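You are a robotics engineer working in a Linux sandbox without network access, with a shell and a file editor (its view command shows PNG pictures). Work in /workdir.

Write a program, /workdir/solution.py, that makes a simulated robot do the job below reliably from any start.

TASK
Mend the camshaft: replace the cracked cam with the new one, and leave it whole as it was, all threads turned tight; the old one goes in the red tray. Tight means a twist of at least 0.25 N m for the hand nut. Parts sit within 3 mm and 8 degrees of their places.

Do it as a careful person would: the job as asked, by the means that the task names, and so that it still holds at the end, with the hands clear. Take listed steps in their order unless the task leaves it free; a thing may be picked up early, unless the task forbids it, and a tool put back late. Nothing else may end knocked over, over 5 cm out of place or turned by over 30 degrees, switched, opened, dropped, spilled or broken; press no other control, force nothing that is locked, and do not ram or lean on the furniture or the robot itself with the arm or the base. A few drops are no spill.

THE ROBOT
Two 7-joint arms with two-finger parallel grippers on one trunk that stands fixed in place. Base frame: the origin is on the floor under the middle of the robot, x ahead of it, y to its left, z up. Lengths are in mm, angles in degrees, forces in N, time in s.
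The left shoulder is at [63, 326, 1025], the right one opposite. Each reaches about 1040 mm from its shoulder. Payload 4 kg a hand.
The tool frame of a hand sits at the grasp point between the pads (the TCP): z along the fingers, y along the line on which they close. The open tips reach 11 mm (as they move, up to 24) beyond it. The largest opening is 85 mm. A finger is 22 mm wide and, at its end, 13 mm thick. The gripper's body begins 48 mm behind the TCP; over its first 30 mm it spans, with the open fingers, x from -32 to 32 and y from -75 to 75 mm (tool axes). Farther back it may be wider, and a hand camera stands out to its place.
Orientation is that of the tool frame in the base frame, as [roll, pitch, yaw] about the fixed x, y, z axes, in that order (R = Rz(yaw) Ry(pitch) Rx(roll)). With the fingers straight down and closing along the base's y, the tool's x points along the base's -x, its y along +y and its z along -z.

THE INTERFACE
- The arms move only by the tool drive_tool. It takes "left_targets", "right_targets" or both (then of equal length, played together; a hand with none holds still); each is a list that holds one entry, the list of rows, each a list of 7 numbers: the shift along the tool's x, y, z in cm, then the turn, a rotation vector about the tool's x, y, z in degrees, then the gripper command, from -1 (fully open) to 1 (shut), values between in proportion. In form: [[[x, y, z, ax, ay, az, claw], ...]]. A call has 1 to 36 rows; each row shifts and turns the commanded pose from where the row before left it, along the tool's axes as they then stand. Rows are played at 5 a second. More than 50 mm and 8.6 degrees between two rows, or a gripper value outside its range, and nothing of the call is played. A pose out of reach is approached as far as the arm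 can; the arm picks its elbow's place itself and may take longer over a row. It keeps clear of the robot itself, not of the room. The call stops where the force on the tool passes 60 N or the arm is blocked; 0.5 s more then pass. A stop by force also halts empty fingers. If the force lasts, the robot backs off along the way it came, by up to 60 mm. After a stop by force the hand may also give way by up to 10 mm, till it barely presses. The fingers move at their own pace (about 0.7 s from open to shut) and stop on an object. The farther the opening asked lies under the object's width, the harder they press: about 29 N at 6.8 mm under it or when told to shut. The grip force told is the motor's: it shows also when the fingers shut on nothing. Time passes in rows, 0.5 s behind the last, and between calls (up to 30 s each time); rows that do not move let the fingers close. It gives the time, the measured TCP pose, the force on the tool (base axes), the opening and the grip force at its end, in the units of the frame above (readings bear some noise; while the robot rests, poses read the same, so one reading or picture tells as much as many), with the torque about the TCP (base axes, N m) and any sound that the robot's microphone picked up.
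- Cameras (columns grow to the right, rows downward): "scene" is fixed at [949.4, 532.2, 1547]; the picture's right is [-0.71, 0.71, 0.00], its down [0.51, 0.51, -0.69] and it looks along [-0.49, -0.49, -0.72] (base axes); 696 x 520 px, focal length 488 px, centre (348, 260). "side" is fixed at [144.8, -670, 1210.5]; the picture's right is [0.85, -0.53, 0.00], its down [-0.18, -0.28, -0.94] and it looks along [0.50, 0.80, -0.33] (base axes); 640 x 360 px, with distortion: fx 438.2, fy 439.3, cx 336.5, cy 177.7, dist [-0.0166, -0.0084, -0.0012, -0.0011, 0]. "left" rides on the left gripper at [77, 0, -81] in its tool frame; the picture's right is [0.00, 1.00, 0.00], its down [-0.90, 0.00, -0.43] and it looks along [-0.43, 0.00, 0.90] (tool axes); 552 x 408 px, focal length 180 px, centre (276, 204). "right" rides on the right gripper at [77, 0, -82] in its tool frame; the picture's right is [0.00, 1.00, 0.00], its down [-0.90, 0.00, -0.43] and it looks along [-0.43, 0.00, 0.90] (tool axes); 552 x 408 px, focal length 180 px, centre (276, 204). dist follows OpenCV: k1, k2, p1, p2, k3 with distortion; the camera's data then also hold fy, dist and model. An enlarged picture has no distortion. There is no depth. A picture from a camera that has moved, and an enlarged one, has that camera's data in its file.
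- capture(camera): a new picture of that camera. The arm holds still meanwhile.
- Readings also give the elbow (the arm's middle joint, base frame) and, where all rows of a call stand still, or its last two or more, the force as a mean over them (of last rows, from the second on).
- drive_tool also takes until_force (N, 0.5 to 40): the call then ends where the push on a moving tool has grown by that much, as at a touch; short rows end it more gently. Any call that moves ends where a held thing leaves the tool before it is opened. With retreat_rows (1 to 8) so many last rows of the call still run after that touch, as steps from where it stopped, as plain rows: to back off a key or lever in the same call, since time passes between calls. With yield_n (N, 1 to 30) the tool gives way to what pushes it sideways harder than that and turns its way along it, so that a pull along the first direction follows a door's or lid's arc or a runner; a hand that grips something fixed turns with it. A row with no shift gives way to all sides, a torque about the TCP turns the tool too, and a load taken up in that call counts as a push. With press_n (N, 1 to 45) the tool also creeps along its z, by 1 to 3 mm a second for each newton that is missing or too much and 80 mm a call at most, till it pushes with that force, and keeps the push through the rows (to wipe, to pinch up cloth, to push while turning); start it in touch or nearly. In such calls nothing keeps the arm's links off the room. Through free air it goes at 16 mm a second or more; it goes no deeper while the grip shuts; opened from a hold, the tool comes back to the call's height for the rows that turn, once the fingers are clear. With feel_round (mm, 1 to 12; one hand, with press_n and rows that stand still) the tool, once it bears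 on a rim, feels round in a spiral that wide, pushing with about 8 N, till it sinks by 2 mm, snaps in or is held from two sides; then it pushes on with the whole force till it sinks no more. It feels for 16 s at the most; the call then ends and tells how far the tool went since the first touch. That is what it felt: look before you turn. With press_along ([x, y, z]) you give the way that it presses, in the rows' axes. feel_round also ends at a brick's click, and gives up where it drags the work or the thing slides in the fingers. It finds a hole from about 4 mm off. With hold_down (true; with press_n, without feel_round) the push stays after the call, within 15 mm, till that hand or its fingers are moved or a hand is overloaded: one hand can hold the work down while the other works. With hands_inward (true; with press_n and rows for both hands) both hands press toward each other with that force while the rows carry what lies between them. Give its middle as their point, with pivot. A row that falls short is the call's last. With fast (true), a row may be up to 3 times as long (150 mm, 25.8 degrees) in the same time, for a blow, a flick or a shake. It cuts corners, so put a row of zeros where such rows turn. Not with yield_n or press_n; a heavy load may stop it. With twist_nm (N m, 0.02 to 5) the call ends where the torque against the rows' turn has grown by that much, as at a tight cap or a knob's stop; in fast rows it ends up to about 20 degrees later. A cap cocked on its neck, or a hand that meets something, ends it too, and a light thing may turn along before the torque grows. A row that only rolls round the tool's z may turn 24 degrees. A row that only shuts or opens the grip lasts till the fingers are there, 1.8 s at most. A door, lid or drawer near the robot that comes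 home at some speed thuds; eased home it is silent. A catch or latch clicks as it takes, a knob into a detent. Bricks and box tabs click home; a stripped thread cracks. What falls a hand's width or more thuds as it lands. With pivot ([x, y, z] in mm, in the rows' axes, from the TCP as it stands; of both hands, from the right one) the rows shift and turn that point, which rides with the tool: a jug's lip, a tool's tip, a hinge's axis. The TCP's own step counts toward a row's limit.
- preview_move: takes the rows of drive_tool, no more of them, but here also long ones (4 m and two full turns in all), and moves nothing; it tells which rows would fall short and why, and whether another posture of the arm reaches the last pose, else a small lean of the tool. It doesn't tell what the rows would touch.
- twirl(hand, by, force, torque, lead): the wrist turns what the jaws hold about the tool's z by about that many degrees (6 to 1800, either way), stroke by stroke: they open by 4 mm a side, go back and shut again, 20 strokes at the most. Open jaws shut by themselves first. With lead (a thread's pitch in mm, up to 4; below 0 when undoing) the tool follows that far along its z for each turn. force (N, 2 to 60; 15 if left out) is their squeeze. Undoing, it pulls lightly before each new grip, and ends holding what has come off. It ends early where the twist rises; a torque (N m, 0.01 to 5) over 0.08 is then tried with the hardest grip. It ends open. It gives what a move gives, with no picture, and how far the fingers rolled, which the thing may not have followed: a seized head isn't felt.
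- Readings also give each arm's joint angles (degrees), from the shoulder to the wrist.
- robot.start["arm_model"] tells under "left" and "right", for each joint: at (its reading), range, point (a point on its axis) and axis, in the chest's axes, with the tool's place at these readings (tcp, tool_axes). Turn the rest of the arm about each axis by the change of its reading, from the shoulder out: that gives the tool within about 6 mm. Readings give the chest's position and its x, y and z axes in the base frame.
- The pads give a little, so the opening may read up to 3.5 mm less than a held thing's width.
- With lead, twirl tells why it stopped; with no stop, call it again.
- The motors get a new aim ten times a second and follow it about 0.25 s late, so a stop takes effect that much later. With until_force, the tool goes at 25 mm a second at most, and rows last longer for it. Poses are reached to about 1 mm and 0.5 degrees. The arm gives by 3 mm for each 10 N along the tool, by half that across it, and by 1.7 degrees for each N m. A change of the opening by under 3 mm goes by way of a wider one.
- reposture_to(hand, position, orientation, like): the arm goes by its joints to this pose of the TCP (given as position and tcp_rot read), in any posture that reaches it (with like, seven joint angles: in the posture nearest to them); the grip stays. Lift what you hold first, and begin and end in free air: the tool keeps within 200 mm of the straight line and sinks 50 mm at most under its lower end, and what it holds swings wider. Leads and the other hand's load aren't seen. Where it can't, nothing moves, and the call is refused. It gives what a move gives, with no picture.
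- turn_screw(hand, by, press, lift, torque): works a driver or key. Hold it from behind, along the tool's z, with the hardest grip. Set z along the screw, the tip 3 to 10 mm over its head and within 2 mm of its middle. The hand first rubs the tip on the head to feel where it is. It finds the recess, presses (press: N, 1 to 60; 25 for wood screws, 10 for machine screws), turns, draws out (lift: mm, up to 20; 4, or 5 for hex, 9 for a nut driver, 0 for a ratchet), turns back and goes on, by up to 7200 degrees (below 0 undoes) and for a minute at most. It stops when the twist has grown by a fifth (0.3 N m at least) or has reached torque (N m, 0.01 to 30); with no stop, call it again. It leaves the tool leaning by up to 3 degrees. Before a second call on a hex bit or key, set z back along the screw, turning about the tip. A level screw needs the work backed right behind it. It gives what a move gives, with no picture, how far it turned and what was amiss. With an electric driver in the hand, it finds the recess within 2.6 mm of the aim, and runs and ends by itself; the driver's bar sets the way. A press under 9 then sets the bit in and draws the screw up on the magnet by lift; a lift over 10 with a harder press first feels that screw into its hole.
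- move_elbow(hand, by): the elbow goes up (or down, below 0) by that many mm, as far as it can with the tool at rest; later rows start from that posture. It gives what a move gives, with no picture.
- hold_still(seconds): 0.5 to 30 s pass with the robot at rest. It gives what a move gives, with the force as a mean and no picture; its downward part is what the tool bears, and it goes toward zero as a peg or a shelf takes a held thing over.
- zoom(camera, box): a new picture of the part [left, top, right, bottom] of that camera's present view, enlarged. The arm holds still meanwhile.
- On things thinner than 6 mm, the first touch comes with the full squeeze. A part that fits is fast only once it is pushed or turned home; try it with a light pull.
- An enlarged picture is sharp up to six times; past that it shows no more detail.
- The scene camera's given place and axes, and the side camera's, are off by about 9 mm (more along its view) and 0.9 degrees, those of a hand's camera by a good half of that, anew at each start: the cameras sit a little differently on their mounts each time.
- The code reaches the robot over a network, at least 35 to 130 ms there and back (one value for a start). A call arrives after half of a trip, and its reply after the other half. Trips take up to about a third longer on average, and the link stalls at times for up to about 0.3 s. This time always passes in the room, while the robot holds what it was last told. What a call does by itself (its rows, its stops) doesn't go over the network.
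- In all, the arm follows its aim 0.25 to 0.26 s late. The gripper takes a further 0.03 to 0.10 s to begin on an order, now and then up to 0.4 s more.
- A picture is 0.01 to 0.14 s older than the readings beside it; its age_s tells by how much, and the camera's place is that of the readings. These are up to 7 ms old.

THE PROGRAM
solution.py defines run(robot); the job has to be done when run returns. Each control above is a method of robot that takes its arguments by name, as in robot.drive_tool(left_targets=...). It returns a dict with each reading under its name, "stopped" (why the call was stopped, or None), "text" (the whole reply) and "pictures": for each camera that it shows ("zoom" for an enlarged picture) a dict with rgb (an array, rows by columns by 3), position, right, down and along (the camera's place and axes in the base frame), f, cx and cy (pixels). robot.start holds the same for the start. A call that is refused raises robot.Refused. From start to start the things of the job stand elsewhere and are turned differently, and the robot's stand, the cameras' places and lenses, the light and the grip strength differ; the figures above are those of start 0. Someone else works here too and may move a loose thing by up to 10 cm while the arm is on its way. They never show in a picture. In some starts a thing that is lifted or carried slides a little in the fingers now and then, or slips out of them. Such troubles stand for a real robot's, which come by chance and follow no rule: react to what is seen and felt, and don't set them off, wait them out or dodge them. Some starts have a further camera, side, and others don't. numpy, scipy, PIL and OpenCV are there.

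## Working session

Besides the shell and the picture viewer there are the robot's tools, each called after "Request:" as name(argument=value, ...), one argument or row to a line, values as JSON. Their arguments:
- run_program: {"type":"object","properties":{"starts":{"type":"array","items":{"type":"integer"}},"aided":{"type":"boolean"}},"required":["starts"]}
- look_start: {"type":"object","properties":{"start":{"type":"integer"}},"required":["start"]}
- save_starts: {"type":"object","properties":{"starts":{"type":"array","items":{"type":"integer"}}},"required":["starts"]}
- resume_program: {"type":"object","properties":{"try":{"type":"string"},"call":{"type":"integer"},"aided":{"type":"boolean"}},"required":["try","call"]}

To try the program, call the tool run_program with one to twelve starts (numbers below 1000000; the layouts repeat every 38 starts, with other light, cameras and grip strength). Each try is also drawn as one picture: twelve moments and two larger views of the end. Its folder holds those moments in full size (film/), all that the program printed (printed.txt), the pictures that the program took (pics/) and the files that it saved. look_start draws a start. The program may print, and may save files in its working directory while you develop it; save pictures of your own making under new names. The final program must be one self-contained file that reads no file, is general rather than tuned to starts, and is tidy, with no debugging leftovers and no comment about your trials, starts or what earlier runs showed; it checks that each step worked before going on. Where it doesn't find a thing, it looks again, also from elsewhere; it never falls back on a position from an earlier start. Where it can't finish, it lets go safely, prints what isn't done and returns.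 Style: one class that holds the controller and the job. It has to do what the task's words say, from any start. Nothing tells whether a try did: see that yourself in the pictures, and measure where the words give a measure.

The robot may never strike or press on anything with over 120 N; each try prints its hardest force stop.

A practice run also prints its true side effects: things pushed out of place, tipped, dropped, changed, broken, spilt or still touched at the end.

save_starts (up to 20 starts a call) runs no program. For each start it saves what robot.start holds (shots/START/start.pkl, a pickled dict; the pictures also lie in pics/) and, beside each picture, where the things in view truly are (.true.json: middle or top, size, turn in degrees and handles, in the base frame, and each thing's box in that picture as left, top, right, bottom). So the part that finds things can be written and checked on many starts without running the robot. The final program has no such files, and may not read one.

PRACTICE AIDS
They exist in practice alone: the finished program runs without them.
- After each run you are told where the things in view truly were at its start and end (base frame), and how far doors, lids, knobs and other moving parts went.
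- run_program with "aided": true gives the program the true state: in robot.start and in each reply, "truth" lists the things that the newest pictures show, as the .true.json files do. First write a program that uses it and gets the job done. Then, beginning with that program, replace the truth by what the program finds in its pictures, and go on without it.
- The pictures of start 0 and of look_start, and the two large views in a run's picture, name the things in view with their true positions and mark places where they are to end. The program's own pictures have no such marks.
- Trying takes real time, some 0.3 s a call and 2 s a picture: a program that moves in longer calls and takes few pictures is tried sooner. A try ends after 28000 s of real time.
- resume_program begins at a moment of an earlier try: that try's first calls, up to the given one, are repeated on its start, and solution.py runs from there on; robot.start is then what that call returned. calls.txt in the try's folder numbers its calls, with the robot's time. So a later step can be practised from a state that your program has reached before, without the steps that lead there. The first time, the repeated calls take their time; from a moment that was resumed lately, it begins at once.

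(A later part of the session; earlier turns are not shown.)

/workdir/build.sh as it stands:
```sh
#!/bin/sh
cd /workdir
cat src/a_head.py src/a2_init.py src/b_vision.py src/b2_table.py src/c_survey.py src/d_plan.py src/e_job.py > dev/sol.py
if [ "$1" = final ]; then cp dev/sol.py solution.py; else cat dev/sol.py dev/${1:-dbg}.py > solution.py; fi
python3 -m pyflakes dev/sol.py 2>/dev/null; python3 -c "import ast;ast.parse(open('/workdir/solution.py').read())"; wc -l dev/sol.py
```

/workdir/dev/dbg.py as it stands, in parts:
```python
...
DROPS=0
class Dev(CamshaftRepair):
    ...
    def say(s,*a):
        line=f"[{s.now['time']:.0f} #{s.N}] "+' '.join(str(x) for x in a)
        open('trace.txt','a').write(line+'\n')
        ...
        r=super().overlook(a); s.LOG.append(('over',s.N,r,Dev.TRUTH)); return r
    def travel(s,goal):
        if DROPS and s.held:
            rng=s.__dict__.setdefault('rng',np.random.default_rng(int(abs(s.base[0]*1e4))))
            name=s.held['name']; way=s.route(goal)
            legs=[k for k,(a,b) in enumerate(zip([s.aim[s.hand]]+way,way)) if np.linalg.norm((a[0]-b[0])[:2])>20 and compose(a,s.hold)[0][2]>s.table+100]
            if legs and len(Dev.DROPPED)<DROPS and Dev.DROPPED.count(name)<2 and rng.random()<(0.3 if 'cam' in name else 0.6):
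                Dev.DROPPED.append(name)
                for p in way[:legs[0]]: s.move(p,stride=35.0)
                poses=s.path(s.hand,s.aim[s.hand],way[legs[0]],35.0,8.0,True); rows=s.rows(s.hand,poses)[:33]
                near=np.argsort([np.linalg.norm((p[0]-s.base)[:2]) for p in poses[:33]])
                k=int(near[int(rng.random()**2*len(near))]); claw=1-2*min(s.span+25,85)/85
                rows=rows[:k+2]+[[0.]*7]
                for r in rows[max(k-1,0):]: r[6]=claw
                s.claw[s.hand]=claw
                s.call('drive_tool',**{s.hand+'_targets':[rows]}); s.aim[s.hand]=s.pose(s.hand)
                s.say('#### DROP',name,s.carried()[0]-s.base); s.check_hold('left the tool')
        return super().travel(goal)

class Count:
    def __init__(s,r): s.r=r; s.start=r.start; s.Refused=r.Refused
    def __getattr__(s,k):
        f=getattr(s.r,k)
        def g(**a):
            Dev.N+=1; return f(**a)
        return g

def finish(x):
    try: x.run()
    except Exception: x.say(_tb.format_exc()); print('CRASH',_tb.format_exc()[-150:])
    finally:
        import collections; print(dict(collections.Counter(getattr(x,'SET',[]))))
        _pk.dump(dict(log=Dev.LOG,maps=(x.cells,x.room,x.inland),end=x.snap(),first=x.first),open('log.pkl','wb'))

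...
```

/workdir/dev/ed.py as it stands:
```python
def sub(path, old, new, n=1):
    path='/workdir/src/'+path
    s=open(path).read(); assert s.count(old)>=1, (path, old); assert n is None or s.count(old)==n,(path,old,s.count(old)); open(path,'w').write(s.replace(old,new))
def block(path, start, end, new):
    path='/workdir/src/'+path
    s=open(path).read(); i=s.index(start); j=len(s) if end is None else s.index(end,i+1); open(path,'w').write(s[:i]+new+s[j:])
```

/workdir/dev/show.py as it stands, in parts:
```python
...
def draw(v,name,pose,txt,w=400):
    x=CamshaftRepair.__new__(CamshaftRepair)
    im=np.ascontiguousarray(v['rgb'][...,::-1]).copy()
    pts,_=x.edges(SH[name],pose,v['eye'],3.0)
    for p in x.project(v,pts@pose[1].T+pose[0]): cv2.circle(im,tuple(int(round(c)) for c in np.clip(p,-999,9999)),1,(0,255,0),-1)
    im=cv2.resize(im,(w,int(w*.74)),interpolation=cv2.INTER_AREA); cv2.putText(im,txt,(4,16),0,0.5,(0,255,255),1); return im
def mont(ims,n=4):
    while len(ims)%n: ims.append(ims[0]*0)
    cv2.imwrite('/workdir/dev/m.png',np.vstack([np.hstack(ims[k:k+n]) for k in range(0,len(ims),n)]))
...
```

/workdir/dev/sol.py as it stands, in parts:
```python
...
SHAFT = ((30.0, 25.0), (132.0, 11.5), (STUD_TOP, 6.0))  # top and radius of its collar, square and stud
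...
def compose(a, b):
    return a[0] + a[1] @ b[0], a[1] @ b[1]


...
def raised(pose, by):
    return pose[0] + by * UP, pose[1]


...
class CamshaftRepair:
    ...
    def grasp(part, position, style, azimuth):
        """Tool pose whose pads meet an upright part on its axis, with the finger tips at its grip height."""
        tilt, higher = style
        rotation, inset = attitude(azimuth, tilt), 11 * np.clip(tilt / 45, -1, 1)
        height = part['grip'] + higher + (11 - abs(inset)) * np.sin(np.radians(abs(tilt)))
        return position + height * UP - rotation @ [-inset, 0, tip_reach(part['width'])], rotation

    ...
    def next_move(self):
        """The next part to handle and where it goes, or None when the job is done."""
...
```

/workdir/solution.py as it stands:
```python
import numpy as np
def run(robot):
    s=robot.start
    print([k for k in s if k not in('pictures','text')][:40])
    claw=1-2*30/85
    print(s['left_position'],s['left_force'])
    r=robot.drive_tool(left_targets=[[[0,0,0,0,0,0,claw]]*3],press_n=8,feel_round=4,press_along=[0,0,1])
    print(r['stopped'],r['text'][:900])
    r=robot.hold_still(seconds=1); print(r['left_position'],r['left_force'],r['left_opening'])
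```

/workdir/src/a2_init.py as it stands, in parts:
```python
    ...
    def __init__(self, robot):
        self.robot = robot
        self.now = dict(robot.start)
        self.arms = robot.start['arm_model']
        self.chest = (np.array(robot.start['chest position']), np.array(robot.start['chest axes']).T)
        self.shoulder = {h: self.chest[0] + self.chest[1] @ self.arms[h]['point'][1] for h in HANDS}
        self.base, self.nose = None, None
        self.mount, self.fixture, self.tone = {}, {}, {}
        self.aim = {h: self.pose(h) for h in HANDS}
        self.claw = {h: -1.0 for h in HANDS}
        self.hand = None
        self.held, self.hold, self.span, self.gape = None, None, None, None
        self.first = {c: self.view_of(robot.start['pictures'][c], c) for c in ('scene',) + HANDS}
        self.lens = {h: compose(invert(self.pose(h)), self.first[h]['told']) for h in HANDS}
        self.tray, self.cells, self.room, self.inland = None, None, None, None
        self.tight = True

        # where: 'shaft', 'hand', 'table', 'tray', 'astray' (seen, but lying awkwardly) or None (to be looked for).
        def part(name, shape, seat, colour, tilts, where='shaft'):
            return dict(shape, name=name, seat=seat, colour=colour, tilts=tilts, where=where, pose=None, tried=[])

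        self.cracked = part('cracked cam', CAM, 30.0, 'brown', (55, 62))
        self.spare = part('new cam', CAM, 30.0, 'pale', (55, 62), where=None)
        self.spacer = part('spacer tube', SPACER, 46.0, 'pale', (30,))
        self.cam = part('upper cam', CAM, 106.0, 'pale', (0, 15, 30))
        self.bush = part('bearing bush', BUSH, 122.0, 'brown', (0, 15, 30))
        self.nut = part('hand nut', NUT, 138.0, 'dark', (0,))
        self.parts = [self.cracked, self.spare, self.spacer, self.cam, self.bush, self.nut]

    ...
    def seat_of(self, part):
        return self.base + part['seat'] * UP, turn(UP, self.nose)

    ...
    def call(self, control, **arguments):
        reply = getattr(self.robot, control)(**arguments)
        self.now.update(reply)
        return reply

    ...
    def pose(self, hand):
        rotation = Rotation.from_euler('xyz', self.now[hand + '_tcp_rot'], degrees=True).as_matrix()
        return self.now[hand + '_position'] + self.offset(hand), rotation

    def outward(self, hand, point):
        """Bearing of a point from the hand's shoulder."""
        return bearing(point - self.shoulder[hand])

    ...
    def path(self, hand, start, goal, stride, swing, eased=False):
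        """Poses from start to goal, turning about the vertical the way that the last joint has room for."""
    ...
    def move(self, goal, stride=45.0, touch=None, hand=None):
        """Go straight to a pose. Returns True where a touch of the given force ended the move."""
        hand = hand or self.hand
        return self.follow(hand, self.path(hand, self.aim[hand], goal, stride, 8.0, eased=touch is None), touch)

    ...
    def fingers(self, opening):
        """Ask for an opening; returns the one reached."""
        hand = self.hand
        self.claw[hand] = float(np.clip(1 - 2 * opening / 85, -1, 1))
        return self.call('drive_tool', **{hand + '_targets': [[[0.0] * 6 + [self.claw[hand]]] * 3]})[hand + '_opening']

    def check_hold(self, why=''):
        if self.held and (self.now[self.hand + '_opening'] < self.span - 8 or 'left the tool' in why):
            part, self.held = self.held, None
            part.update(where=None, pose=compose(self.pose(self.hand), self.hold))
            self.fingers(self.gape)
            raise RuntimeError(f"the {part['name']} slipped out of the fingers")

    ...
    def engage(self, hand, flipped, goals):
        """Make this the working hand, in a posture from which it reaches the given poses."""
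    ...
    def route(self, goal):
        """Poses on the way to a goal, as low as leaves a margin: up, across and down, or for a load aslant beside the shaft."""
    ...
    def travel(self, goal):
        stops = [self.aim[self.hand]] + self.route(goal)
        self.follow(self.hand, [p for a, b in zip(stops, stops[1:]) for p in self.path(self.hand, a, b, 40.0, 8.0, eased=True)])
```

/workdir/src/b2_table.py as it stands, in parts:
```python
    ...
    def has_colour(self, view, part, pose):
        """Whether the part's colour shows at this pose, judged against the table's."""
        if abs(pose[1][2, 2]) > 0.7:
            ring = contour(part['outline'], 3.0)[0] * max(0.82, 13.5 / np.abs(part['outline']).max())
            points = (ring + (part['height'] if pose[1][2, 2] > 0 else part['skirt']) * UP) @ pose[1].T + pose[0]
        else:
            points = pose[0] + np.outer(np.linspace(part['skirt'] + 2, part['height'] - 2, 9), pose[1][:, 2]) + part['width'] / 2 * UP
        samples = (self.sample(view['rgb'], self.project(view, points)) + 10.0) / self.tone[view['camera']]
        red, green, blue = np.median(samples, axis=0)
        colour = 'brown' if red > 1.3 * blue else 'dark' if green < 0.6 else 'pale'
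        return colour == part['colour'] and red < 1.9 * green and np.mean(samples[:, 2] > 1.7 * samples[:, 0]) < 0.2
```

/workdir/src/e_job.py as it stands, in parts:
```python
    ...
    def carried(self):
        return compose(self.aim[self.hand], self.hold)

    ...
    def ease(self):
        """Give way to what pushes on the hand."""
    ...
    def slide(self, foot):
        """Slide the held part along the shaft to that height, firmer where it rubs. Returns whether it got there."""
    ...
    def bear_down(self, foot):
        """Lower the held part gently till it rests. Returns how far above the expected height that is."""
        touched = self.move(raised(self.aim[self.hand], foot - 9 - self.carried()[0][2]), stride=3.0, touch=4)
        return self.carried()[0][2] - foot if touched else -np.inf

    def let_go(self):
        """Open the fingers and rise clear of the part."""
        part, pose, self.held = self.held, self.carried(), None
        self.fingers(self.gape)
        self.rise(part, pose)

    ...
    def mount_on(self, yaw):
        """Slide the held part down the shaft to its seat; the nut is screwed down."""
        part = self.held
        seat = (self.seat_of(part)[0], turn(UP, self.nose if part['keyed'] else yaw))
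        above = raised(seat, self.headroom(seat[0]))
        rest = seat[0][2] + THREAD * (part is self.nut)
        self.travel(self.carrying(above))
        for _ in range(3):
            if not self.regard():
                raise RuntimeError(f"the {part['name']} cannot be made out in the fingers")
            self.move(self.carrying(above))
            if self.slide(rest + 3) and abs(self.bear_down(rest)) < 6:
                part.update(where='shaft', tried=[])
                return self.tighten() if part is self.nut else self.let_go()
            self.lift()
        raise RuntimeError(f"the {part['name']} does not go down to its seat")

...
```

```bash
cd /workdir && python3 - <<'E'
import sys; sys.path.insert(0,'dev')
from ed import *
sub('e_job.py','''    def let_go(self):''','''    def feel_round(self):
        """Feel round with the held part, where it bears on the end of the shaft, till it sinks."""
        hand = self.hand
        self.ease()
        reply = self.call('drive_tool', **{hand + '_targets': [[[0.0] * 6 + [self.claw[hand]]] * 3]},
                          press_n=8, press_along=(-self.aim[hand][1][2]).tolist(), feel_round=4)
        self.aim[hand] = self.pose(hand)
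        self.check_hold(str(reply['stopped']))

    def sinks_to(self, foot):
        """Slide the held part down the shaft. Returns whether it comes to rest at about that height."""
        return (self.carried()[0][2] < foot + 3 or self.slide(foot + 3)) and abs(self.bear_down(foot)) < 5

    def let_go(self):''')
sub('e_job.py','''            if self.slide(rest + 3) and abs(self.bear_down(rest)) < 6:
''','''            seated = self.sinks_to(rest)
            if not seated and self.carried()[0][2] > max(rest, self.table + SHAFT[1][0] - 4):
                self.feel_round()
                seated = self.sinks_to(rest)
            if seated:
''')
E
./build.sh; grep -h "bear_down" runs/01[34]_*/trace.txt | awk '{print $4, $7}' | python3 -c "
import sys,collections,numpy as np
d=collections.defaultdict(list)
for l in sys.stdin:
    a,b=l.split(); d[round(float(a))].append(float(b))
for k in sorted(d): print(k,len(d[k]),np.percentile(d[k],[0,5,50,95,100]).round(1))"; grep -h "fit_held" runs/01[34]_*/trace.txt | awk '{print $4,$5,$7}' | sort | awk '{k=$1" "$2; if(!(k in m)){m[k]=$3; print}}'; grep -h " sight .* table q" runs/01[34]_*/trace.txt | awk '{print $4,$5,$8}' | sort | awk '{k=$1" "$2; if(m[k]++<3){printf "%s; ", $0}}'
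```

```text
1416 dev/sol.py
0 124 [-2.5 -1.9 -0.1  0.8 51. ]
4 18 [-0.2 -0.2  0.   0.2  0.3]
30 18 [-0.4 -0.3  0.1  0.4  0.6]
46 17 [-1.3 -1.3 -0.1  0.1  0.2]
106 17 [-0.4 -0.2  0.1  0.2  0.2]
122 17 [-1.9 -1.9 -0.1  0.3  0.3]
147 28 [-0.6 -0.5 -0.   7.   7. ]
bearing bush 0.58
cracked cam 0.66
hand nut 0.67
new cam 0.63
spacer tube 0.5
upper cam 0.55
bearing bush 0.56; bearing bush 0.57; bearing bush 0.58; cracked cam 0.0; cracked cam 0.0; cracked cam 0.61; hand nut 0.61; hand nut 0.61; hand nut 0.62; new cam 0.63; new cam 0.65; new cam 0.65; spacer tube 0.0; spacer tube 0.0; spacer tube 0.45; upper cam 0.67; upper cam 0.7; upper cam 0.72; 
```

```bash
cd /workdir && grep -A2 -E " sight .* (table|tray) q 0\.[0-4]" runs/01[34]_*/trace.txt | cut -c6-160; python3 - <<'E'
import sys,pickle,glob,re; sys.path.insert(0,'/workdir/dev')
from show import draw,mont
ims=[]
for run in sorted(glob.glob('/workdir/runs/01[34]_*')):
    for e in pickle.load(open(run+'/log.pkl','rb'))['log']:
        if e[0]=='rest' and e[5][0] in('table','tray') and e[-1][1]<0.5: ims.append(draw(e[2],e[3],e[-1][0],f"{run[-7:]} #{e[1]} {e[-1][1]:.2f}",360))
mont(ims[:12])
E
```

```text
013_start18/trace.txt:[464 #118] sight spacer tube table q 0.0 [ 72.4 229.2  -0.1] shift [ 0.4  1.2 -0.1] axis [-0.0, -0.0, 1.0]
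013_start18/trace.txt-[473 #123] engage left False True
013_start18/trace.txt-[478 #128] sight spacer tube None q 0.63 [ 75.5 227.1  -4. ] shift [ 3.5 -0.9 -4. ] axis [-0.0, 0.0, 1.0]

013_start19/trace.txt:[480 #116] sight spacer tube table q 0.46 [144.9  46.8  -0.1] shift [ 0.9 -1.2 -0.1] axis [-0.0, 0.0, 1.0]
013_start19/trace.txt-[480 #116] == transfer cracked cam shaft -> tray [ 0.  0. 30.] -180
013_start19/trace.txt-[504 #121] reposture_to right None [44.6, 12.0, 0.1, 113.1, -99.6, -28.0, 79.7]

013_start19/trace.txt:[657 #191] sight spacer tube table q 0.47 [145.2  46.5  -0.1] shift [ 0.3 -0.2 -0.1] axis [-0.0, 0.0, 1.0]
013_start19/trace.txt-[666 #195] picked True 30.1 28.8 [22.5, 55.4, 1.4, 65.8, 0.2, 28.7, -2.4]
013_start19/trace.txt-[671 #198] fit_held spacer tube q 0.58 shift [-0.2 -0.6 -0.1] rot [-0.1 -0.1  0. ]

013_start22/trace.txt:[492 #116] sight spacer tube table q 0.49 [146.1 -59.9  -0. ] shift [ 2.1  0.1 -0. ] axis [-0.0, 0.0, 1.0]
013_start22/trace.txt-[492 #116] == transfer cracked cam shaft -> tray [ 0.  0. 30.] -180
013_start22/trace.txt-[506 #121] engage left True True

013_start24/trace.txt:[455 #116] sight spacer tube table q 0.45 [ 120.6 -107.4   -0.1] shift [ 0.6  0.6 -0.1] axis [-0.0, -0.0, 1.0]
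013_start24/trace.txt-[455 #116] == transfer cracked cam shaft -> tray [ 0.  0. 30.] -180
013_start24/trace.txt-[475 #121] reposture_to right None [19.6, 1.1, -16.2, 125.8, -85.8, -12.8, 76.9]

013_start25/trace.txt:[634 #197] sight spacer tube table q 0.49 [ 108.4 -133.3   -0.1] shift [-0.3 -0.2 -0.1] axis [-0.0, 0.0, 1.0]
013_start25/trace.txt-[642 #201] picked True 29.1 28.9 [29.5, 50.2, -0.1, 77.8, -0.1, 22.1, 0.3]
013_start25/trace.txt-[647 #204] fit_held spacer tube q 0.52 shift [ 0.7  1.8 -0.1] rot [-0.1  0.1 -0. ]

013_start29/trace.txt:[689 #222] sight spacer tube table q 0.46 [143.8 -22.7  -0.2] shift [ 0.3  0.9 -0.2] axis [-0.0, 0.0, 1.0]
013_start29/trace.txt-[698 #226] picked True 29.1 42.2 [29.5, 51.8, -3.6, 74.5, -5.0, 24.1, 13.5]
013_start29/trace.txt-[703 #229] fit_held spacer tube q 0.56 shift [-0.5  0.1 -1.5] rot [-0.3 -0.  -0. ]

014_start33/trace.txt:[514 #136] sight cracked cam table q 0.0 [ 238.4 -173.6   -0. ] shift [10.5  6.  -0. ] axis [-0.0, -0.0, 1.0]
014_start33/trace.txt-[514 #136] picked False 62.6 0.0 [10.1, 58.4, -1.8, 59.0, -1.3, 47.9, 10.4]
014_start33/trace.txt-[514 #137] engage right False True

014_start34/trace.txt:[515 #140] sight cracked cam table q 0.0 [  -4.9 -422.8    0. ] shift [ 8.4 10.3  0. ] axis [-0.0, -0.0, 1.0]
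014_start34/trace.txt-[515 #140] picked False 62.0 0.0 [-20.2, 44.5, 0.0, 91.0, -0.5, 29.5, 0.7]
014_start34/trace.txt-[515 #141] engage right False True

014_start36/trace.txt:[483 #113] sight spacer tube table q 0.47 [ 181.8 -167.5   -0. ] shift [ 1.8  0.5 -0. ] axis [-0.0, -0.0, 1.0]
014_start36/trace.txt-[483 #113] == transfer cracked cam shaft -> tray [ 0.  0. 30.] 180
014_start36/trace.txt-[503 #118] reposture_to right None [48.5, 16.0, -1.9, 107.6, -106.0, -41.4, 76.4]

014_start36/trace.txt:[648 #185] sight spacer tube table q 0.49 [ 181.9 -167.5   -0.1] shift [ 0.2 -0.  -0.1] axis [-0.0, -0.0, 1.0]
014_start36/trace.txt-[657 #189] picked True 29.9 31.9 [12.6, 55.4, 0.0, 65.8, 2.9, 29.0, -5.3]
014_start36/trace.txt-[661 #191] fit_held spacer tube q 0.56 shift [ 0.3 -0.5 -0.1] rot [ 0.  -0.1 -0. ]

014_start55/trace.txt:[462 #115] sight spacer tube table q 0.47 [  0.7 325.9  -0.1] shift [ 0.7  1.9 -0.1] axis [-0.0, -0.0, 1.0]
014_start55/trace.txt-[462 #115] == transfer cracked cam shaft -> tray [ 0.  0. 30.] 180
014_start55/trace.txt-[483 #120] reposture_to right None [50.7, 7.5, -1.0, 118.6, -104.2, -41.8, 72.6]

014_start55/trace.txt:[679 #207] sight spacer tube table q 0.46 [  0.6 326.   -0.2] shift [-0.1  0.1 -0.2] axis [-0.0, 0.0, 1.0]
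014_start55/trace.txt-[688 #211] picked True 29.4 28.1 [-15.0, 34.8, -19.5, 118.4, -18.1, 0.0, 40.2]
014_start55/trace.txt-[692 #213] fit_held spacer tube q 0.61 shift [ 0.2  0.6 -0.6] rot [-0.4 -0.3  0. ]

014_start60/trace.txt:[467 #117] sight spacer tube table q 0.0 [-35.5 253.3  -0.1] shift [ 0.5  1.3 -0.1] axis [-0.0, 0.0, 1.0]
014_start60/trace.txt-[476 #122] engage left False True
014_start60/trace.txt-[482 #127] sight spacer tube None q 0.63 [-35.8 253.9  -4.3] shift [ 0.2  1.9 -4.3] axis [0.01, 0.01, 1.0]

014_start61/trace.txt:[696 #194] sight spacer tube table q 0.49 [145.5  35.7  -0.1] shift [-0.3  0.3 -0.1] axis [-0.0, 0.0, 1.0]
014_start61/trace.txt-[704 #198] picked True 30.1 30.5 [23.0, 56.0, 0.5, 64.3, 2.4, 29.9, -4.7]
014_start61/trace.txt-[707 #200] fit_held spacer tube q 0.58 shift [-0.1 -0.2 -0.1] rot [-0.  -0.1  0. ]

014_start64/trace.txt:[456 #116] sight spacer tube table q 0.48 [ -81.6 -132.5   -0.2] shift [ 2.4 -0.5 -0.2] axis [-0.0, 0.0, 1.0]
014_start64/trace.txt-[456 #116] == transfer cracked cam shaft -> tray [ 0.  0. 30.] -180
014_start64/trace.txt-[476 #121] reposture_to left None [47.2, 3.3, 1.8, 122.9, -98.8, -29.0, 77.2]

014_start64/trace.txt:[618 #186] sight spacer tube table q 0.48 [ -82.1 -132.2   -0.2] shift [-0.5  0.3 -0.2] axis [-0.0, 0.0, 1.0]
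014_start64/trace.txt-[626 #190] picked True 29.0 31.8 [54.1, 38.9, 9.6, 104.4, 22.1, 9.3, -39.7]
014_start64/trace.txt-[629 #192] fit_held spacer tube q 0.52 shift [-0.4 -0.3 -0.1] rot [-0.1 -0.   0. ]
```

View /workdir/dev/m.png

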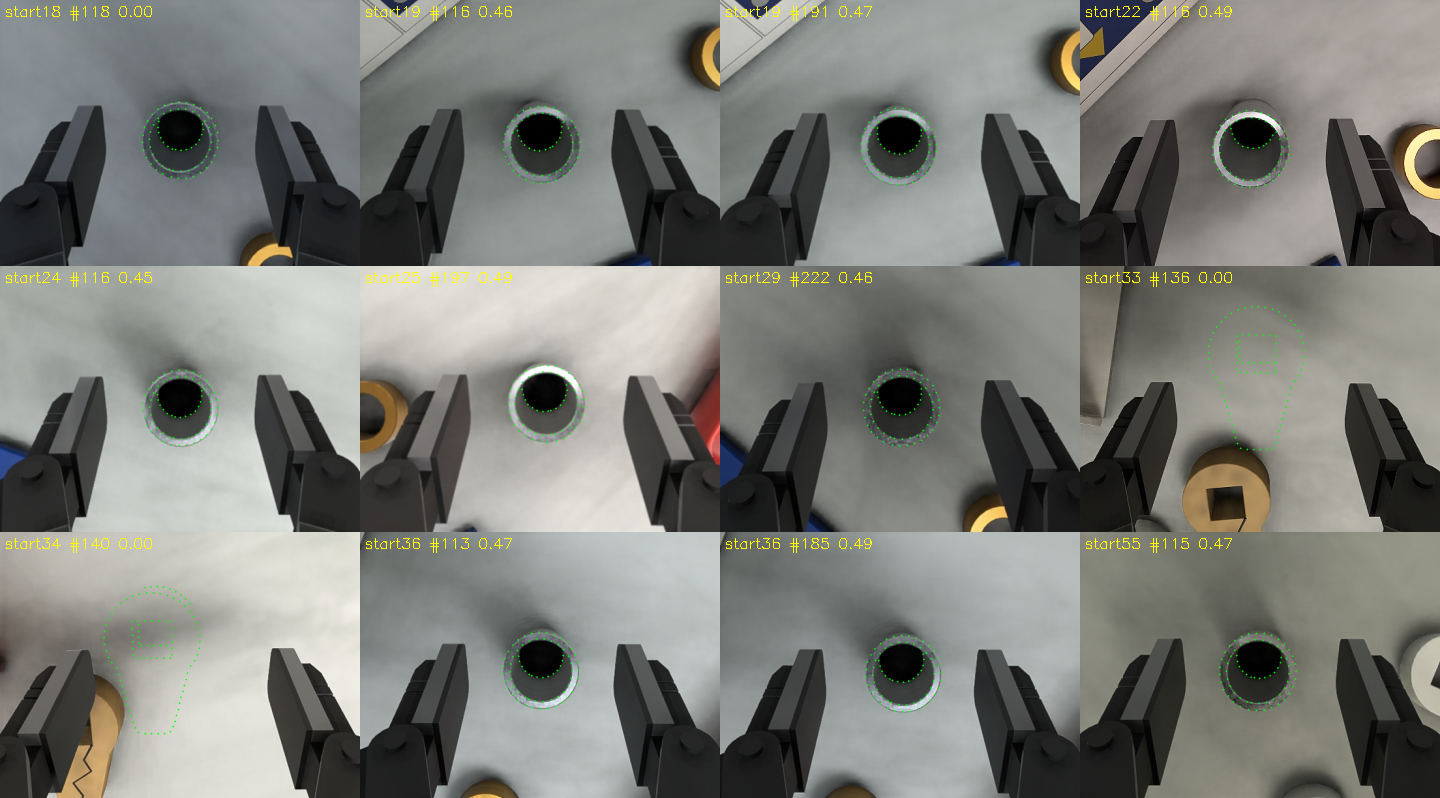

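```bash
cd /workdir && python3 - <<'E'
import sys; sys.path.insert(0,'dev')
from ed import *
sub('a2_init.py',"SPACER, 46.0, 'pale', (30,))","SPACER, 46.0, 'pale or dark', (30,))")
sub('b2_table.py',"return colour == part['colour']","return colour in part['colour']")
s=open('dev/dbg.py').read()
i=s.index("    def travel(s,goal):"); j=s.index("class Count")
s=s[:i]+'''    def travel(s,goal):
        if DROPS and s.held:
            rng=s.__dict__.setdefault('rng',np.random.default_rng(int(abs(s.base[0]*1e4))))
            name=s.held['name']; stops=[s.aim[s.hand]]+s.route(goal)
            poses=[p for a,b in zip(stops,stops[1:]) for p in s.path(s.hand,a,b,40.,8.,True)][:34]
            high=[k for k,p in enumerate(poses) if compose(p,s.hold)[0][2]>s.table+45]
            if high and len(Dev.DROPPED)<DROPS and Dev.DROPPED.count(name)<1 and rng.random()<{'spacer tube':0.6,'hand nut':0.3}.get(name,0.15):
                Dev.DROPPED.append(name)
                rows=s.rows(s.hand,poses); k=int(rng.choice(high)); claw=1-2*min(s.span+25,85)/85
                rows=rows[:k+2]+[[0.]*7]
                for r in rows[max(k-1,0):]: r[6]=claw
                s.claw[s.hand]=claw
                s.call('drive_tool',**{s.hand+'_targets':[rows]}); s.aim[s.hand]=s.pose(s.hand)
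                s.say('#### DROP',name,s.carried()[0]-s.base); s.check_hold('left the tool')
        return super().travel(goal)
    def feel_round(s):
        super().feel_round(); s.say('feel_round',s.carried()[0]-s.base)
    def breakaway(s):
        seat=s.seat_of(s.nut); h=s.hand; tool=s.grasp(s.nut,seat[0],(0,0.),s.outward(h,s.base))
        s.engage(h,False,[raised(tool,60),tool]); s.fingers(62); s.travel(raised(tool,60)); s.move(tool,stride=4.,touch=7); s.fingers(0)
        t0=s.call('hold_still',seconds=0.5)[h+'_ft_torque'][2]; out=[]
        for k in range(14):
            r=s.call('drive_tool',**{h+'_targets':[[[0,0,0,0,0,-0.5 if k<10 else -3,1.]]]}); out.append(round(r[h+'_ft_torque'][2]-t0,2))
        print('breakaway',out); s.fingers(62); s.aim[h]=s.pose(h); s.move(raised(tool,80))

'''+s[j:]
s=s.replace("    try: x.run()\n","    try:\n        x.run()\n        if DROPS and not x.next_move(): x.breakaway()\n")
open('dev/dbg.py','w').write(s)
E
./build.sh; echo "DROPS=3" >> solution.py
```

```text
1416 dev/sol.py
```

Request:
run_program(
  starts=[39,40,41,43,45,46,47,49,50,51],
  aided=true,
)

```text
start 39: the program ran to its end; ended at 1051 s after 297 calls; force stops 0; side effects: none; picture: runs/016_start39/film.png
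truly, at the start (base frame, mm): cam middle [594.0, 260.0, 748.0], turned -109.0 degrees; spacer tube middle [635.0, 50.0, 816.0], turned -90.0 degrees; cam middle [623.0, 50.0, 854.0], turned -90.0 degrees; bearing bush middle [635.0, 50.0, 870.0], turned -90.0 degrees; hand nut middle [635.0, 50.0, 890.0], turned -90.0 degrees; cracked cam middle [623.0, 50.0, 778.0], turned -90.0 degrees; worn tray top [692.0, -198.0, 744.0], turned -97.0 degrees
truly, at the end (base frame, mm): cam middle [622.0, 51.0, 778.0], turned -90.0 degrees; spacer tube middle [635.0, 51.0, 816.0], turned -80.0 degrees; cam middle [622.0, 51.0, 854.0], turned -90.0 degrees; bearing bush middle [636.0, 50.0, 870.0], turned -87.0 degrees; hand nut middle [635.0, 50.0, 890.0], turned 66.0 degrees; cracked cam middle [683.0, -200.0, 752.0], turned -80.0 degrees; worn tray top [692.0, -198.0, 744.0], turned -97.0 degrees; camshaft leaflet middle [891.0, 135.0, 873.0], turned -93.0 degrees; red tray middle [692.0, -198.0, 757.0], turned -97.0 degrees
Done: the new cam is in, the hand nut is tight and the cracked cam lies in the tray.
breakaway [0.19, -0.06, -0.26, -0.28, -0.2, -0.09, -0.16, -0.06, -0.03, -0.35, -0.62, -0.51, -0.36, -0.4]
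{'the spacer tube slipped out of the finge': 1}

start 40: the program ran to its end; ended at 1062 s after 309 calls; force stops 0; side effects: none; picture: runs/016_start40/film.png
truly, at the start (base frame, mm): cam middle [587.0, 224.0, 748.0], turned -31.0 degrees; spacer tube middle [535.0, -100.0, 816.0], turned -90.0 degrees; cam middle [523.0, -100.0, 854.0], turned -90.0 degrees; bearing bush middle [535.0, -100.0, 870.0], turned -90.0 degrees; hand nut middle [535.0, -100.0, 890.0], turned -90.0 degrees; cracked cam middle [523.0, -100.0, 778.0], turned -90.0 degrees; worn tray top [485.0, -307.0, 744.0], turned -103.0 degrees; red tray middle [485.0, -307.0, 757.0], turned -103.0 degrees
truly, at the end (base frame, mm): cam middle [523.0, -100.0, 778.0], turned -90.0 degrees; spacer tube middle [534.0, -100.0, 816.0], turned -84.0 degrees; cam middle [522.0, -100.0, 854.0], turned -90.0 degrees; bearing bush middle [535.0, -99.0, 870.0], turned -97.0 degrees; hand nut middle [535.0, -100.0, 890.0], turned 58.0 degrees; cracked cam middle [475.0, -315.0, 752.0], turned -60.0 degrees; worn tray top [485.0, -307.0, 744.0], turned -103.0 degrees; red tray middle [485.0, -307.0, 757.0], turned -103.0 degrees; camshaft leaflet middle [835.0, 82.0, 873.0], turned -74.0 degrees
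Done: the new cam is in, the hand nut is tight and the cracked cam lies in the tray.
breakaway [-0.07, -0.43, -0.8, -0.39, -0.91, -0.64, -0.37, -0.88, -0.52, -0.72, -0.48, -0.6, -0.53, -0.63]
{'the hand nut slipped out of the fingers': 1, 'the bearing bush slipped out of the fing': 1, 'the spacer tube slipped out of the finge': 1}

start 41: the program ran to its end; ended at 1357 s after 360 calls; force stops 0; side effects: none; picture: runs/016_start41/film.png
truly, at the start (base frame, mm): cam middle [730.0, 59.0, 748.0], turned 79.0 degrees; spacer tube middle [635.0, -100.0, 816.0], turned -90.0 degrees; cam middle [623.0, -100.0, 854.0], turned -90.0 degrees; bearing bush middle [635.0, -100.0, 870.0], turned -90.0 degrees; hand nut middle [635.0, -100.0, 890.0], turned -90.0 degrees; cracked cam middle [623.0, -100.0, 778.0], turned -90.0 degrees; worn tray top [712.0, -363.0, 744.0], turned -84.0 degrees
truly, at the end (base frame, mm): cam middle [730.0, 59.0, 748.0], turned 79.0 degrees; spacer tube middle [635.0, -100.0, 816.0], turned -90.0 degrees; cam middle [724.0, 14.0, 757.0], turned -180.0 degrees; bearing bush middle [624.0, 44.0, 748.0], turned -56.0 degrees; hand nut middle [600.0, -244.0, 752.0], turned -61.0 degrees; cracked cam middle [623.0, -100.0, 778.0], turned -90.0 degrees; worn tray top [712.0, -363.0, 744.0], turned -84.0 degrees
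Not done: the cracked cam is not in the tray.
Not done: the new cam is not on the shaft.
Not done: the upper cam is not on the shaft.
Not done: the bearing bush is not on the shaft.
Not done: the hand nut is not on the shaft.
Not done: the hand nut is not tight.
{'the hand nut slipped out of the fingers': 1, 'the upper cam slipped out of the fingers': 1, 'the upper cam is nowhere to be seen': 4}

start 43: the program ran to its end; ended at 1146 s after 345 calls; force stops 0; side effects: none; picture: runs/016_start43/film.png
truly, at the start (base frame, mm): cam middle [661.0, 339.0, 748.0], turned -10.0 degrees; spacer tube middle [685.0, 50.0, 816.0], turned -90.0 degrees; cam middle [673.0, 50.0, 854.0], turned -90.0 degrees; bearing bush middle [685.0, 50.0, 870.0], turned -90.0 degrees; hand nut middle [685.0, 50.0, 890.0], turned -90.0 degrees; cracked cam middle [673.0, 50.0, 778.0], turned -90.0 degrees; worn tray top [692.0, -277.0, 744.0], turned -84.0 degrees
truly, at the end (base frame, mm): cam middle [672.0, 50.0, 778.0], turned -90.0 degrees; spacer tube middle [684.0, 50.0, 816.0], turned 103.0 degrees; cam middle [673.0, 50.0, 854.0], turned -89.0 degrees; bearing bush middle [686.0, 50.0, 870.0], turned -89.0 degrees; hand nut middle [685.0, 50.0, 890.0], turned -174.0 degrees; cracked cam middle [681.0, -281.0, 752.0], turned -80.0 degrees; worn tray top [692.0, -277.0, 744.0], turned -84.0 degrees; camshaft leaflet middle [1001.0, 59.0, 873.0], turned -74.0 degrees; red tray middle [692.0, -277.0, 757.0], turned -84.0 degrees
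Done: the new cam is in, the hand nut is tight and the cracked cam lies in the tray.
breakaway [-0.22, -0.36, -0.38, -0.42, -0.34, -0.57, -0.47, -0.43, -0.6, -0.39, -0.32, -0.4, -0.37, -0.24]
{'the hand nut slipped out of the fingers': 1, 'the spacer tube slipped out of the finge': 1}

start 45: the program ran to its end; ended at 1250 s after 358 calls; force stops 0; side effects: none; picture: runs/016_start45/film.png
truly, at the start (base frame, mm): cam middle [645.0, 258.0, 748.0], turned 129.0 degrees; spacer tube middle [685.0, -50.0, 816.0], turned -90.0 degrees; cam middle [673.0, -50.0, 854.0], turned -90.0 degrees; bearing bush middle [685.0, -50.0, 870.0], turned -90.0 degrees; hand nut middle [685.0, -50.0, 890.0], turned -90.0 degrees; cracked cam middle [673.0, -50.0, 778.0], turned -90.0 degrees; worn tray top [687.0, -223.0, 744.0], turned -76.0 degrees
truly, at the end (base frame, mm): cam middle [673.0, -50.0, 778.0], turned -90.0 degrees; spacer tube middle [686.0, -50.0, 816.0], turned -24.0 degrees; cam middle [672.0, -50.0, 854.0], turned -90.0 degrees; bearing bush middle [686.0, -50.0, 870.0], turned -87.0 degrees; hand nut middle [685.0, -50.0, 890.0], turned 80.0 degrees; cracked cam middle [677.0, -224.0, 752.0], turned -99.0 degrees; worn tray top [686.0, -225.0, 744.0], turned -76.0 degrees; red tray middle [686.0, -225.0, 757.0], turned -76.0 degrees; camshaft leaflet middle [974.0, 80.0, 873.0], turned -71.0 degrees
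Done: the new cam is in, the hand nut is tight and the cracked cam lies in the tray.
breakaway [-0.2, -0.31, -0.3, -0.16, -0.17, -0.24, -0.23, -0.3, -0.15, -0.18, -0.17, -0.06, -0.08, 0.0]
{'the spacer tube slipped out of the finge': 1, 'neither hand can get at the spacer tube': 5, 'the cracked cam slipped out of the finge': 1}

start 46: the program ran to its end; ended at 1454 s after 441 calls; force stops 0; side effects: none; picture: runs/016_start46/film.png
truly, at the start (base frame, mm): cam middle [623.0, 145.0, 748.0], turned 49.0 degrees; spacer tube middle [585.0, 0.0, 816.0], turned -90.0 degrees; cam middle [573.0, 0.0, 854.0], turned -90.0 degrees; bearing bush middle [585.0, 0.0, 870.0], turned -90.0 degrees; hand nut middle [585.0, 0.0, 890.0], turned -90.0 degrees; cracked cam middle [573.0, 0.0, 778.0], turned -90.0 degrees; worn tray top [536.0, -185.0, 744.0], turned -94.0 degrees
truly, at the end (base frame, mm): cam middle [572.0, 0.0, 778.0], turned -90.0 degrees; spacer tube middle [585.0, -1.0, 816.0], turned -96.0 degrees; cam middle [573.0, 0.0, 854.0], turned -90.0 degrees; bearing bush middle [584.0, 0.0, 870.0], turned 62.0 degrees; hand nut middle [585.0, 0.0, 890.0], turned -179.0 degrees; cracked cam middle [526.0, -188.0, 752.0], turned -70.0 degrees; worn tray top [536.0, -185.0, 744.0], turned -94.0 degrees; red tray middle [536.0, -185.0, 757.0], turned -94.0 degrees; camshaft leaflet middle [889.0, 102.0, 873.0], turned -88.0 degrees
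Done: the new cam is in, the hand nut is tight and the cracked cam lies in the tray.
breakaway [-0.12, -0.28, -0.44, -0.49, -0.46, -0.47, -0.49, -0.48, -0.31, -0.36, -0.44, -0.58, -0.34, -0.41]
{'the hand nut slipped out of the fingers': 2, 'the bearing bush slipped out of the fing': 1, 'the new cam slipped out of the fingers': 4}

start 47: the program ran to its end; ended at 1457 s after 445 calls; force stops 0; side effects: none; picture: runs/016_start47/film.png
truly, at the start (base frame, mm): cam middle [658.0, 177.0, 748.0], turned -115.0 degrees; spacer tube middle [635.0, -50.0, 816.0], turned -90.0 degrees; cam middle [623.0, -50.0, 854.0], turned -90.0 degrees; bearing bush middle [635.0, -50.0, 870.0], turned -90.0 degrees; hand nut middle [635.0, -50.0, 890.0], turned -90.0 degrees; cracked cam middle [623.0, -50.0, 778.0], turned -90.0 degrees; worn tray top [753.0, -299.0, 744.0], turned -98.0 degrees; red tray middle [753.0, -299.0, 757.0], turned -98.0 degrees
truly, at the end (base frame, mm): cam middle [623.0, -50.0, 778.0], turned -89.0 degrees; spacer tube middle [635.0, -49.0, 816.0], turned 86.0 degrees; cam middle [623.0, -50.0, 854.0], turned 91.0 degrees; bearing bush middle [634.0, -50.0, 870.0], turned -91.0 degrees; hand nut middle [635.0, -50.0, 890.0], turned -50.0 degrees; cracked cam middle [743.0, -298.0, 752.0], turned -90.0 degrees; worn tray top [753.0, -299.0, 744.0], turned -98.0 degrees; red tray middle [753.0, -299.0, 757.0], turned -98.0 degrees; camshaft leaflet middle [966.0, 31.0, 873.0], turned -72.0 degrees
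Done: the new cam is in, the hand nut is tight and the cracked cam lies in the tray.
breakaway [-0.07, -0.06, -0.29, -0.07, -0.35, 0.06, -0.35, -0.28, -0.18, -0.03, -0.27, -0.25, -0.19, -0.07]
CRASH 258, in follow
    raise RuntimeError(reply['stopped'] or f'the {hand} hand fell short of its aim')
RuntimeError: the left hand fell short of its aim

{'the upper cam slipped out of the fingers': 2, 'the spacer tube slipped out of the finge': 1, 'the hand nut slipped out of the fingers': 1}

start 49: the program ran to its end; ended at 1237 s after 377 calls; force stops 0; side effects: none; picture: runs/016_start49/film.png
truly, at the start (base frame, mm): cam middle [540.0, 177.0, 748.0], turned 39.0 degrees; spacer tube middle [535.0, 50.0, 816.0], turned -90.0 degrees; cam middle [523.0, 50.0, 854.0], turned -90.0 degrees; bearing bush middle [535.0, 50.0, 870.0], turned -90.0 degrees; hand nut middle [535.0, 50.0, 890.0], turned -90.0 degrees; cracked cam middle [523.0, 50.0, 778.0], turned -90.0 degrees; worn tray top [560.0, -182.0, 744.0], turned -67.0 degrees
truly, at the end (base frame, mm): cam middle [537.0, 183.0, 748.0], turned 40.0 degrees; spacer tube middle [578.0, 151.0, 755.0], turned 168.0 degrees; cam middle [501.0, 309.0, 748.0], turned -60.0 degrees; bearing bush middle [655.0, -58.0, 748.0], turned -68.0 degrees; hand nut middle [593.0, 255.0, 752.0], turned 120.0 degrees; cracked cam middle [523.0, 50.0, 778.0], turned -90.0 degrees; worn tray top [560.0, -182.0, 744.0], turned -67.0 degrees
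Not done: the cracked cam is not in the tray.
Not done: the new cam is not on the shaft.
Not done: the spacer tube is not on the shaft.
Not done: the upper cam is not on the shaft.
Not done: the bearing bush is not on the shaft.
Not done: the hand nut is not on the shaft.
Not done: the hand nut is not tight.
{'the spacer tube sticks on the shaft': 1, 'the spacer tube slipped out of the finge': 1, 'neither hand can get at the spacer tube': 14}

start 50: the program ran to its end; ended at 1354 s after 358 calls; force stops 0; side effects: none; picture: runs/016_start50/film.png
truly, at the start (base frame, mm): cam middle [505.0, 85.0, 748.0], turned -35.0 degrees; spacer tube middle [535.0, -50.0, 816.0], turned -90.0 degrees; cam middle [523.0, -50.0, 854.0], turned -90.0 degrees; bearing bush middle [535.0, -50.0, 870.0], turned -90.0 degrees; hand nut middle [535.0, -50.0, 890.0], turned -90.0 degrees; cracked cam middle [523.0, -50.0, 778.0], turned -90.0 degrees; worn tray top [550.0, -283.0, 744.0], turned -62.0 degrees; red tray middle [550.0, -283.0, 757.0], turned -62.0 degrees; camshaft leaflet middle [762.0, 189.0, 873.0], turned -90.0 degrees
truly, at the end (base frame, mm): cam middle [505.0, 85.0, 748.0], turned -35.0 degrees; spacer tube middle [884.0, -92.0, 770.0], turned -64.0 degrees; cam middle [691.0, -252.0, 748.0], turned -100.0 degrees; bearing bush middle [548.0, 178.0, 748.0], turned -80.0 degrees; hand nut middle [655.0, -157.0, 752.0], turned 139.0 degrees; cracked cam middle [523.0, -50.0, 778.0], turned -90.0 degrees; worn tray top [550.0, -283.0, 744.0], turned -62.0 degrees; red tray middle [550.0, -283.0, 757.0], turned -62.0 degrees
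Not done: the cracked cam is not in the tray.
Not done: the new cam is not on the shaft.
Not done: the spacer tube is not on the shaft.
Not done: the upper cam is not on the shaft.
Not done: the bearing bush is not on the shaft.
Not done: the hand nut is not on the shaft.
Not done: the hand nut is not tight.
{'the hand nut does not come off': 1, 'the spacer tube slipped out of the finge': 1, 'the spacer tube is nowhere to be seen': 4}

start 51: the program ran to its end; ended at 1226 s after 345 calls; force stops 0; side effects: none; picture: runs/016_start51/film.png
truly, at the start (base frame, mm): cam middle [642.0, -59.0, 748.0], turned 64.0 degrees; spacer tube middle [535.0, -100.0, 816.0], turned -90.0 degrees; cam middle [523.0, -100.0, 854.0], turned -90.0 degrees; bearing bush middle [535.0, -100.0, 870.0], turned -90.0 degrees; hand nut middle [535.0, -100.0, 890.0], turned -90.0 degrees; cracked cam middle [523.0, -100.0, 778.0], turned -90.0 degrees; worn tray top [618.0, -334.0, 744.0], turned -111.0 degrees; red tray middle [618.0, -334.0, 757.0], turned -111.0 degrees
truly, at the end (base frame, mm): cam middle [523.0, -100.0, 778.0], turned -90.0 degrees; spacer tube middle [534.0, -99.0, 816.0], turned -95.0 degrees; cam middle [523.0, -100.0, 854.0], turned -90.0 degrees; bearing bush middle [536.0, -100.0, 870.0], turned -92.0 degrees; hand nut middle [535.0, -100.0, 890.0], turned -72.0 degrees; cracked cam middle [600.0, -341.0, 752.0], turned -90.0 degrees; worn tray top [618.0, -334.0, 744.0], turned -111.0 degrees; red tray middle [618.0, -334.0, 757.0], turned -111.0 degrees; camshaft leaflet middle [891.0, 22.0, 873.0], turned -88.0 degrees
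Done: the new cam is in, the hand nut is tight and the cracked cam lies in the tray.
breakaway [-0.24, -0.28, -0.3, -0.37, -0.19, -0.34, -0.29, 0.03, -0.2, 0.08, -0.02, 0.01, -0.07, -0.03]
{'the hand nut slipped out of the fingers': 3, 'the new cam slipped out of the fingers': 1}
```

```bash
cd /workdir; f(){ grep -E "$2" runs/016_start$1/trace.txt | head -${3:-30} | cut -c1-165; echo; }; f 50 "twirl|EXC|DROP" 18; f 51 "DROP|EXC|left the tool|picked|fit_held hand" 22;  grep -B14 -A3 -m1 "sticks" runs/016_start49/trace.txt | grep -v still | cut -c1-150
```

```text
[166 #47] twirl -720 right -720.0 None [535.5 -49.4 910.5] 62.0 
[236 #51] twirl -720 right -720.0 None [534.6 -49.8 913. ] 62.0 
[305 #55] twirl -720 right -720.0 None [535.2 -49.7 917.6] 62.0 
[352 #59] twirl -720 right -329.0 it turns too hard, or the strokes slip, at about 0.96 N m [537.7 -49.4 918.3] 62.0 
[418 #63] twirl -720 right -479.0 it turns too hard, or the strokes slip, at about 0.86 N m [533.4 -49.5 922.6] 60.8 
[463 #67] twirl -720 right -248.0 the twist at the wrist rose to the torque asked for [535.5 -50.3 918.2] 60.4 
[470 #69] EXC RuntimeError('the hand nut does not come off') 
[526 #80] twirl 360 right 360.0 None [534.8 -50.5 905.2] 60.9 
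[578 #84] twirl -720 right -500.0 it has come off its thread and is still held [535.3 -49.6 914.6] 41.2 
[688 #131] #### DROP spacer tube [ 60.9 -16.5 148.2]
[689 #132] EXC RuntimeError('the spacer tube slipped out of the fingers') 
[821 #188] EXC RuntimeError('the spacer tube is nowhere to be seen') 
[977 #244] EXC RuntimeError('the spacer tube is nowhere to be seen') 
[1144 #300] EXC RuntimeError('the spacer tube is nowhere to be seen') 
[1313 #356] EXC RuntimeError('the spacer tube is nowhere to be seen') 

[337 #63] picked True 41.9 32.7 [17.6, 35.3, -13.6, 78.0, 8.0, 67.5, 21.0]
[342 #64] #### DROP hand nut [  2.9 103.2  87.4]
[344 #65] EXC RuntimeError('the hand nut slipped out of the fingers') 
[392 #81] picked True 41.3 32.3 [34.7, 48.8, -6.2, 78.1, 15.3, 53.7, 39.3]
[394 #83] fit_held hand nut q 0.62 shift [-0.6 -0.8 -1.3] rot [-0.5  0.2 -0.1]
[400 #86] fit_held hand nut q 0.56 shift [ 0.1 -0.2 -0. ] rot [ 0.  0. -0.]
[406 #89] EXC RuntimeError('the hand nut slipped out of the fingers') 
[452 #102] picked True 35.7 32.9 [8.4, 21.0, -15.5, 112.7, -9.4, 18.4, 25.6]
[482 #116] picked True 41.8 33.0 [69.8, 26.6, 46.5, 111.0, -9.4, 24.1, -24.2]
[516 #130] picked True 29.5 33.0 [61.5, 18.8, 37.6, 109.3, -4.1, 26.9, -16.4]
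[562 #146] picked True 41.6 32.2 [38.2, 27.6, -13.0, 129.4, -68.7, -47.6, 30.1]
[605 #166] picked True 41.6 32.7 [44.0, 59.1, -0.7, 58.9, -0.2, 47.1, 4.3]
[652 #186] picked True 42.1 32.6 [46.7, 56.4, 21.7, 68.7, -18.6, 43.7, -8.2]
[657 #187]   stop stopped in row 22 (left hand): the held thing left the tool [573.5 171.6 811.9] [0.0, -0.2, -0.2] 30.2 
[658 #188] EXC RuntimeError('the new cam slipped out of the fingers') 
[720 #205] picked True 41.9 32.4 [21.6, 64.1, -5.5, 76.3, 99.9, -43.5, -51.6]
[777 #229] picked True 29.5 33.1 [-30.9, 35.8, -44.3, 131.8, -55.2, -12.7, 84.5]
[824 #249] picked True 41.7 32.9 [33.9, 51.1, 1.6, 85.1, 3.4, 14.0, -7.2]
[855 #264] picked True 35.4 33.1 [32.2, 46.0, 17.1, 100.1, -0.8, 7.4, -23.5]
[886 #279] picked True 41.7 33.4 [27.6, 58.7, -24.4, 62.6, 23.3, 63.0, 28.0]
[891 #280]   stop stopped in row 22 (right hand): the held thing left the tool [542.8 -16.3 886.9] [-0.5, -1.1, 0.2] 30.4 
[893 #281] EXC RuntimeError('the hand nut slipped out of the fingers') 

[436 #109]   stop stopped in row 8 (left hand): TOUCH [531.8  54.1 875.4] [-1.2, 1.2, 1.2] 22.7 
[438 #111]   stop stopped in row 3 (left hand): TOUCH [531.8  53.8 875.4] [-0.8, 1.7, -0.2] 22.7 
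[441 #113]   stop stopped in row 3 (left hand): TOUCH [531.7  53.8 875.5] [-0.9, 0.0, -2.2] 22.7 
[443 #115]   stop stopped in row 4 (left hand): TOUCH [531.9  53.9 875.5] [-1.0, -0.1, -3.0] 22.7 
[446 #117]   stop stopped in row 4 (left hand): TOUCH [531.9  53.9 875.5] [-1.3, 1.2, -0.2] 22.7 
[447 #118] slide to 168.0 False [ 0.4 -0.5 67.6]
[448 #119]   stop stopped in row 2 (left hand): TOUCH [531.9  53.9 875.5] [0.2, -0.9, -0.4] 22.7 
[448 #119] bear_down 0.0 rests at 67.6
[453 #121] EXC RuntimeError('the spacer tube sticks on the shaft') 
[453 #122] engage left False True
[459 #127] sight spacer tube None q 0.69 [-0.4 -0.5 50. ] shift [-0.4 -0.5 -0. ] axis [-0.0, -0.0, 1.0]
[459 #127] == transfer spacer tube shaft -> table [ 0.  0. 46.] 180
```

```bash
cd /workdir && sed -n '/transfer new cam/,/transfer spacer tube table/p' runs/016_start46/trace.txt | grep -E "==|DROP|EXC|left the tool|picked|fit_held|pick new" | head -34 | cut -c1-150
```

```text
[745 #231] == transfer new cam table -> shaft [ 28.1 153.1   0. ] -41
[752 #236] pick new cam z [0.0, 0.0, -1.0] az -41 42.0
[768 #243] picked True 41.3 34.5 [6.4, 53.9, -22.4, 74.7, 22.1, 55.8, 7.9]
[770 #244]   stop stopped in row 9 (left hand): the held thing left the tool [630.4 166.  790.7] [-0.2, 0.9, -0.4] 30.0 
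[771 #245] EXC RuntimeError('the new cam slipped out of the fingers') 
[778 #251] == transfer new cam table -> shaft [ 36.7 151.3   0. ] -44
[778 #252] pick new cam z [0.0, 0.0, -1.0] az -34 42.0
[818 #259] picked True 41.9 35.3 [6.2, 54.8, -22.7, 72.9, 22.0, 56.5, 2.4]
[821 #260]   stop stopped in row 12 (left hand): the held thing left the tool [644.  173.9 788.8] [-0.3, -0.1, 0.3] 30.0 
[822 #261] EXC RuntimeError('the new cam slipped out of the fingers') 
[830 #267] == transfer new cam table -> shaft [ 45.4 153.1   0. ] -60
[830 #268] pick new cam z [-0.13, 0.22, -0.97] az 120 42.0
[870 #275] picked True 41.7 34.4 [22.2, 62.6, 0.5, 51.6, 8.8, 77.8, -144.7]
[875 #276]   stop stopped in row 24 (left hand): the held thing left the tool [705.  123.  791.2] [0.7, 1.4, -0.2] 30.0 
[877 #277] EXC RuntimeError('the new cam slipped out of the fingers') 
[883 #283] == transfer new cam table -> shaft [103.5 126.1   0. ] -160
[917 #287] pick new cam z [0.81, 0.14, -0.57] az 10 42.0
[932 #295] EXC RuntimeError('the new cam slipped out of the fingers') 
[948 #306] == transfer new cam table -> shaft [101.2 124.9   0. ] -164
[981 #310] pick new cam z [0.81, 0.09, -0.57] az 6 42.0
[994 #317] picked True 41.8 34.7 [30.7, 54.9, -2.9, 108.9, -49.1, -45.0, 16.9]
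[998 #319] fit_held new cam q 0.69 shift [ 0.4 -1.3 -0. ] rot [ 0.  -0.  -0.9]
[1018 #325] == transfer spacer tube table -> shaft [ 144.4 -205.3    0. ] 160
```

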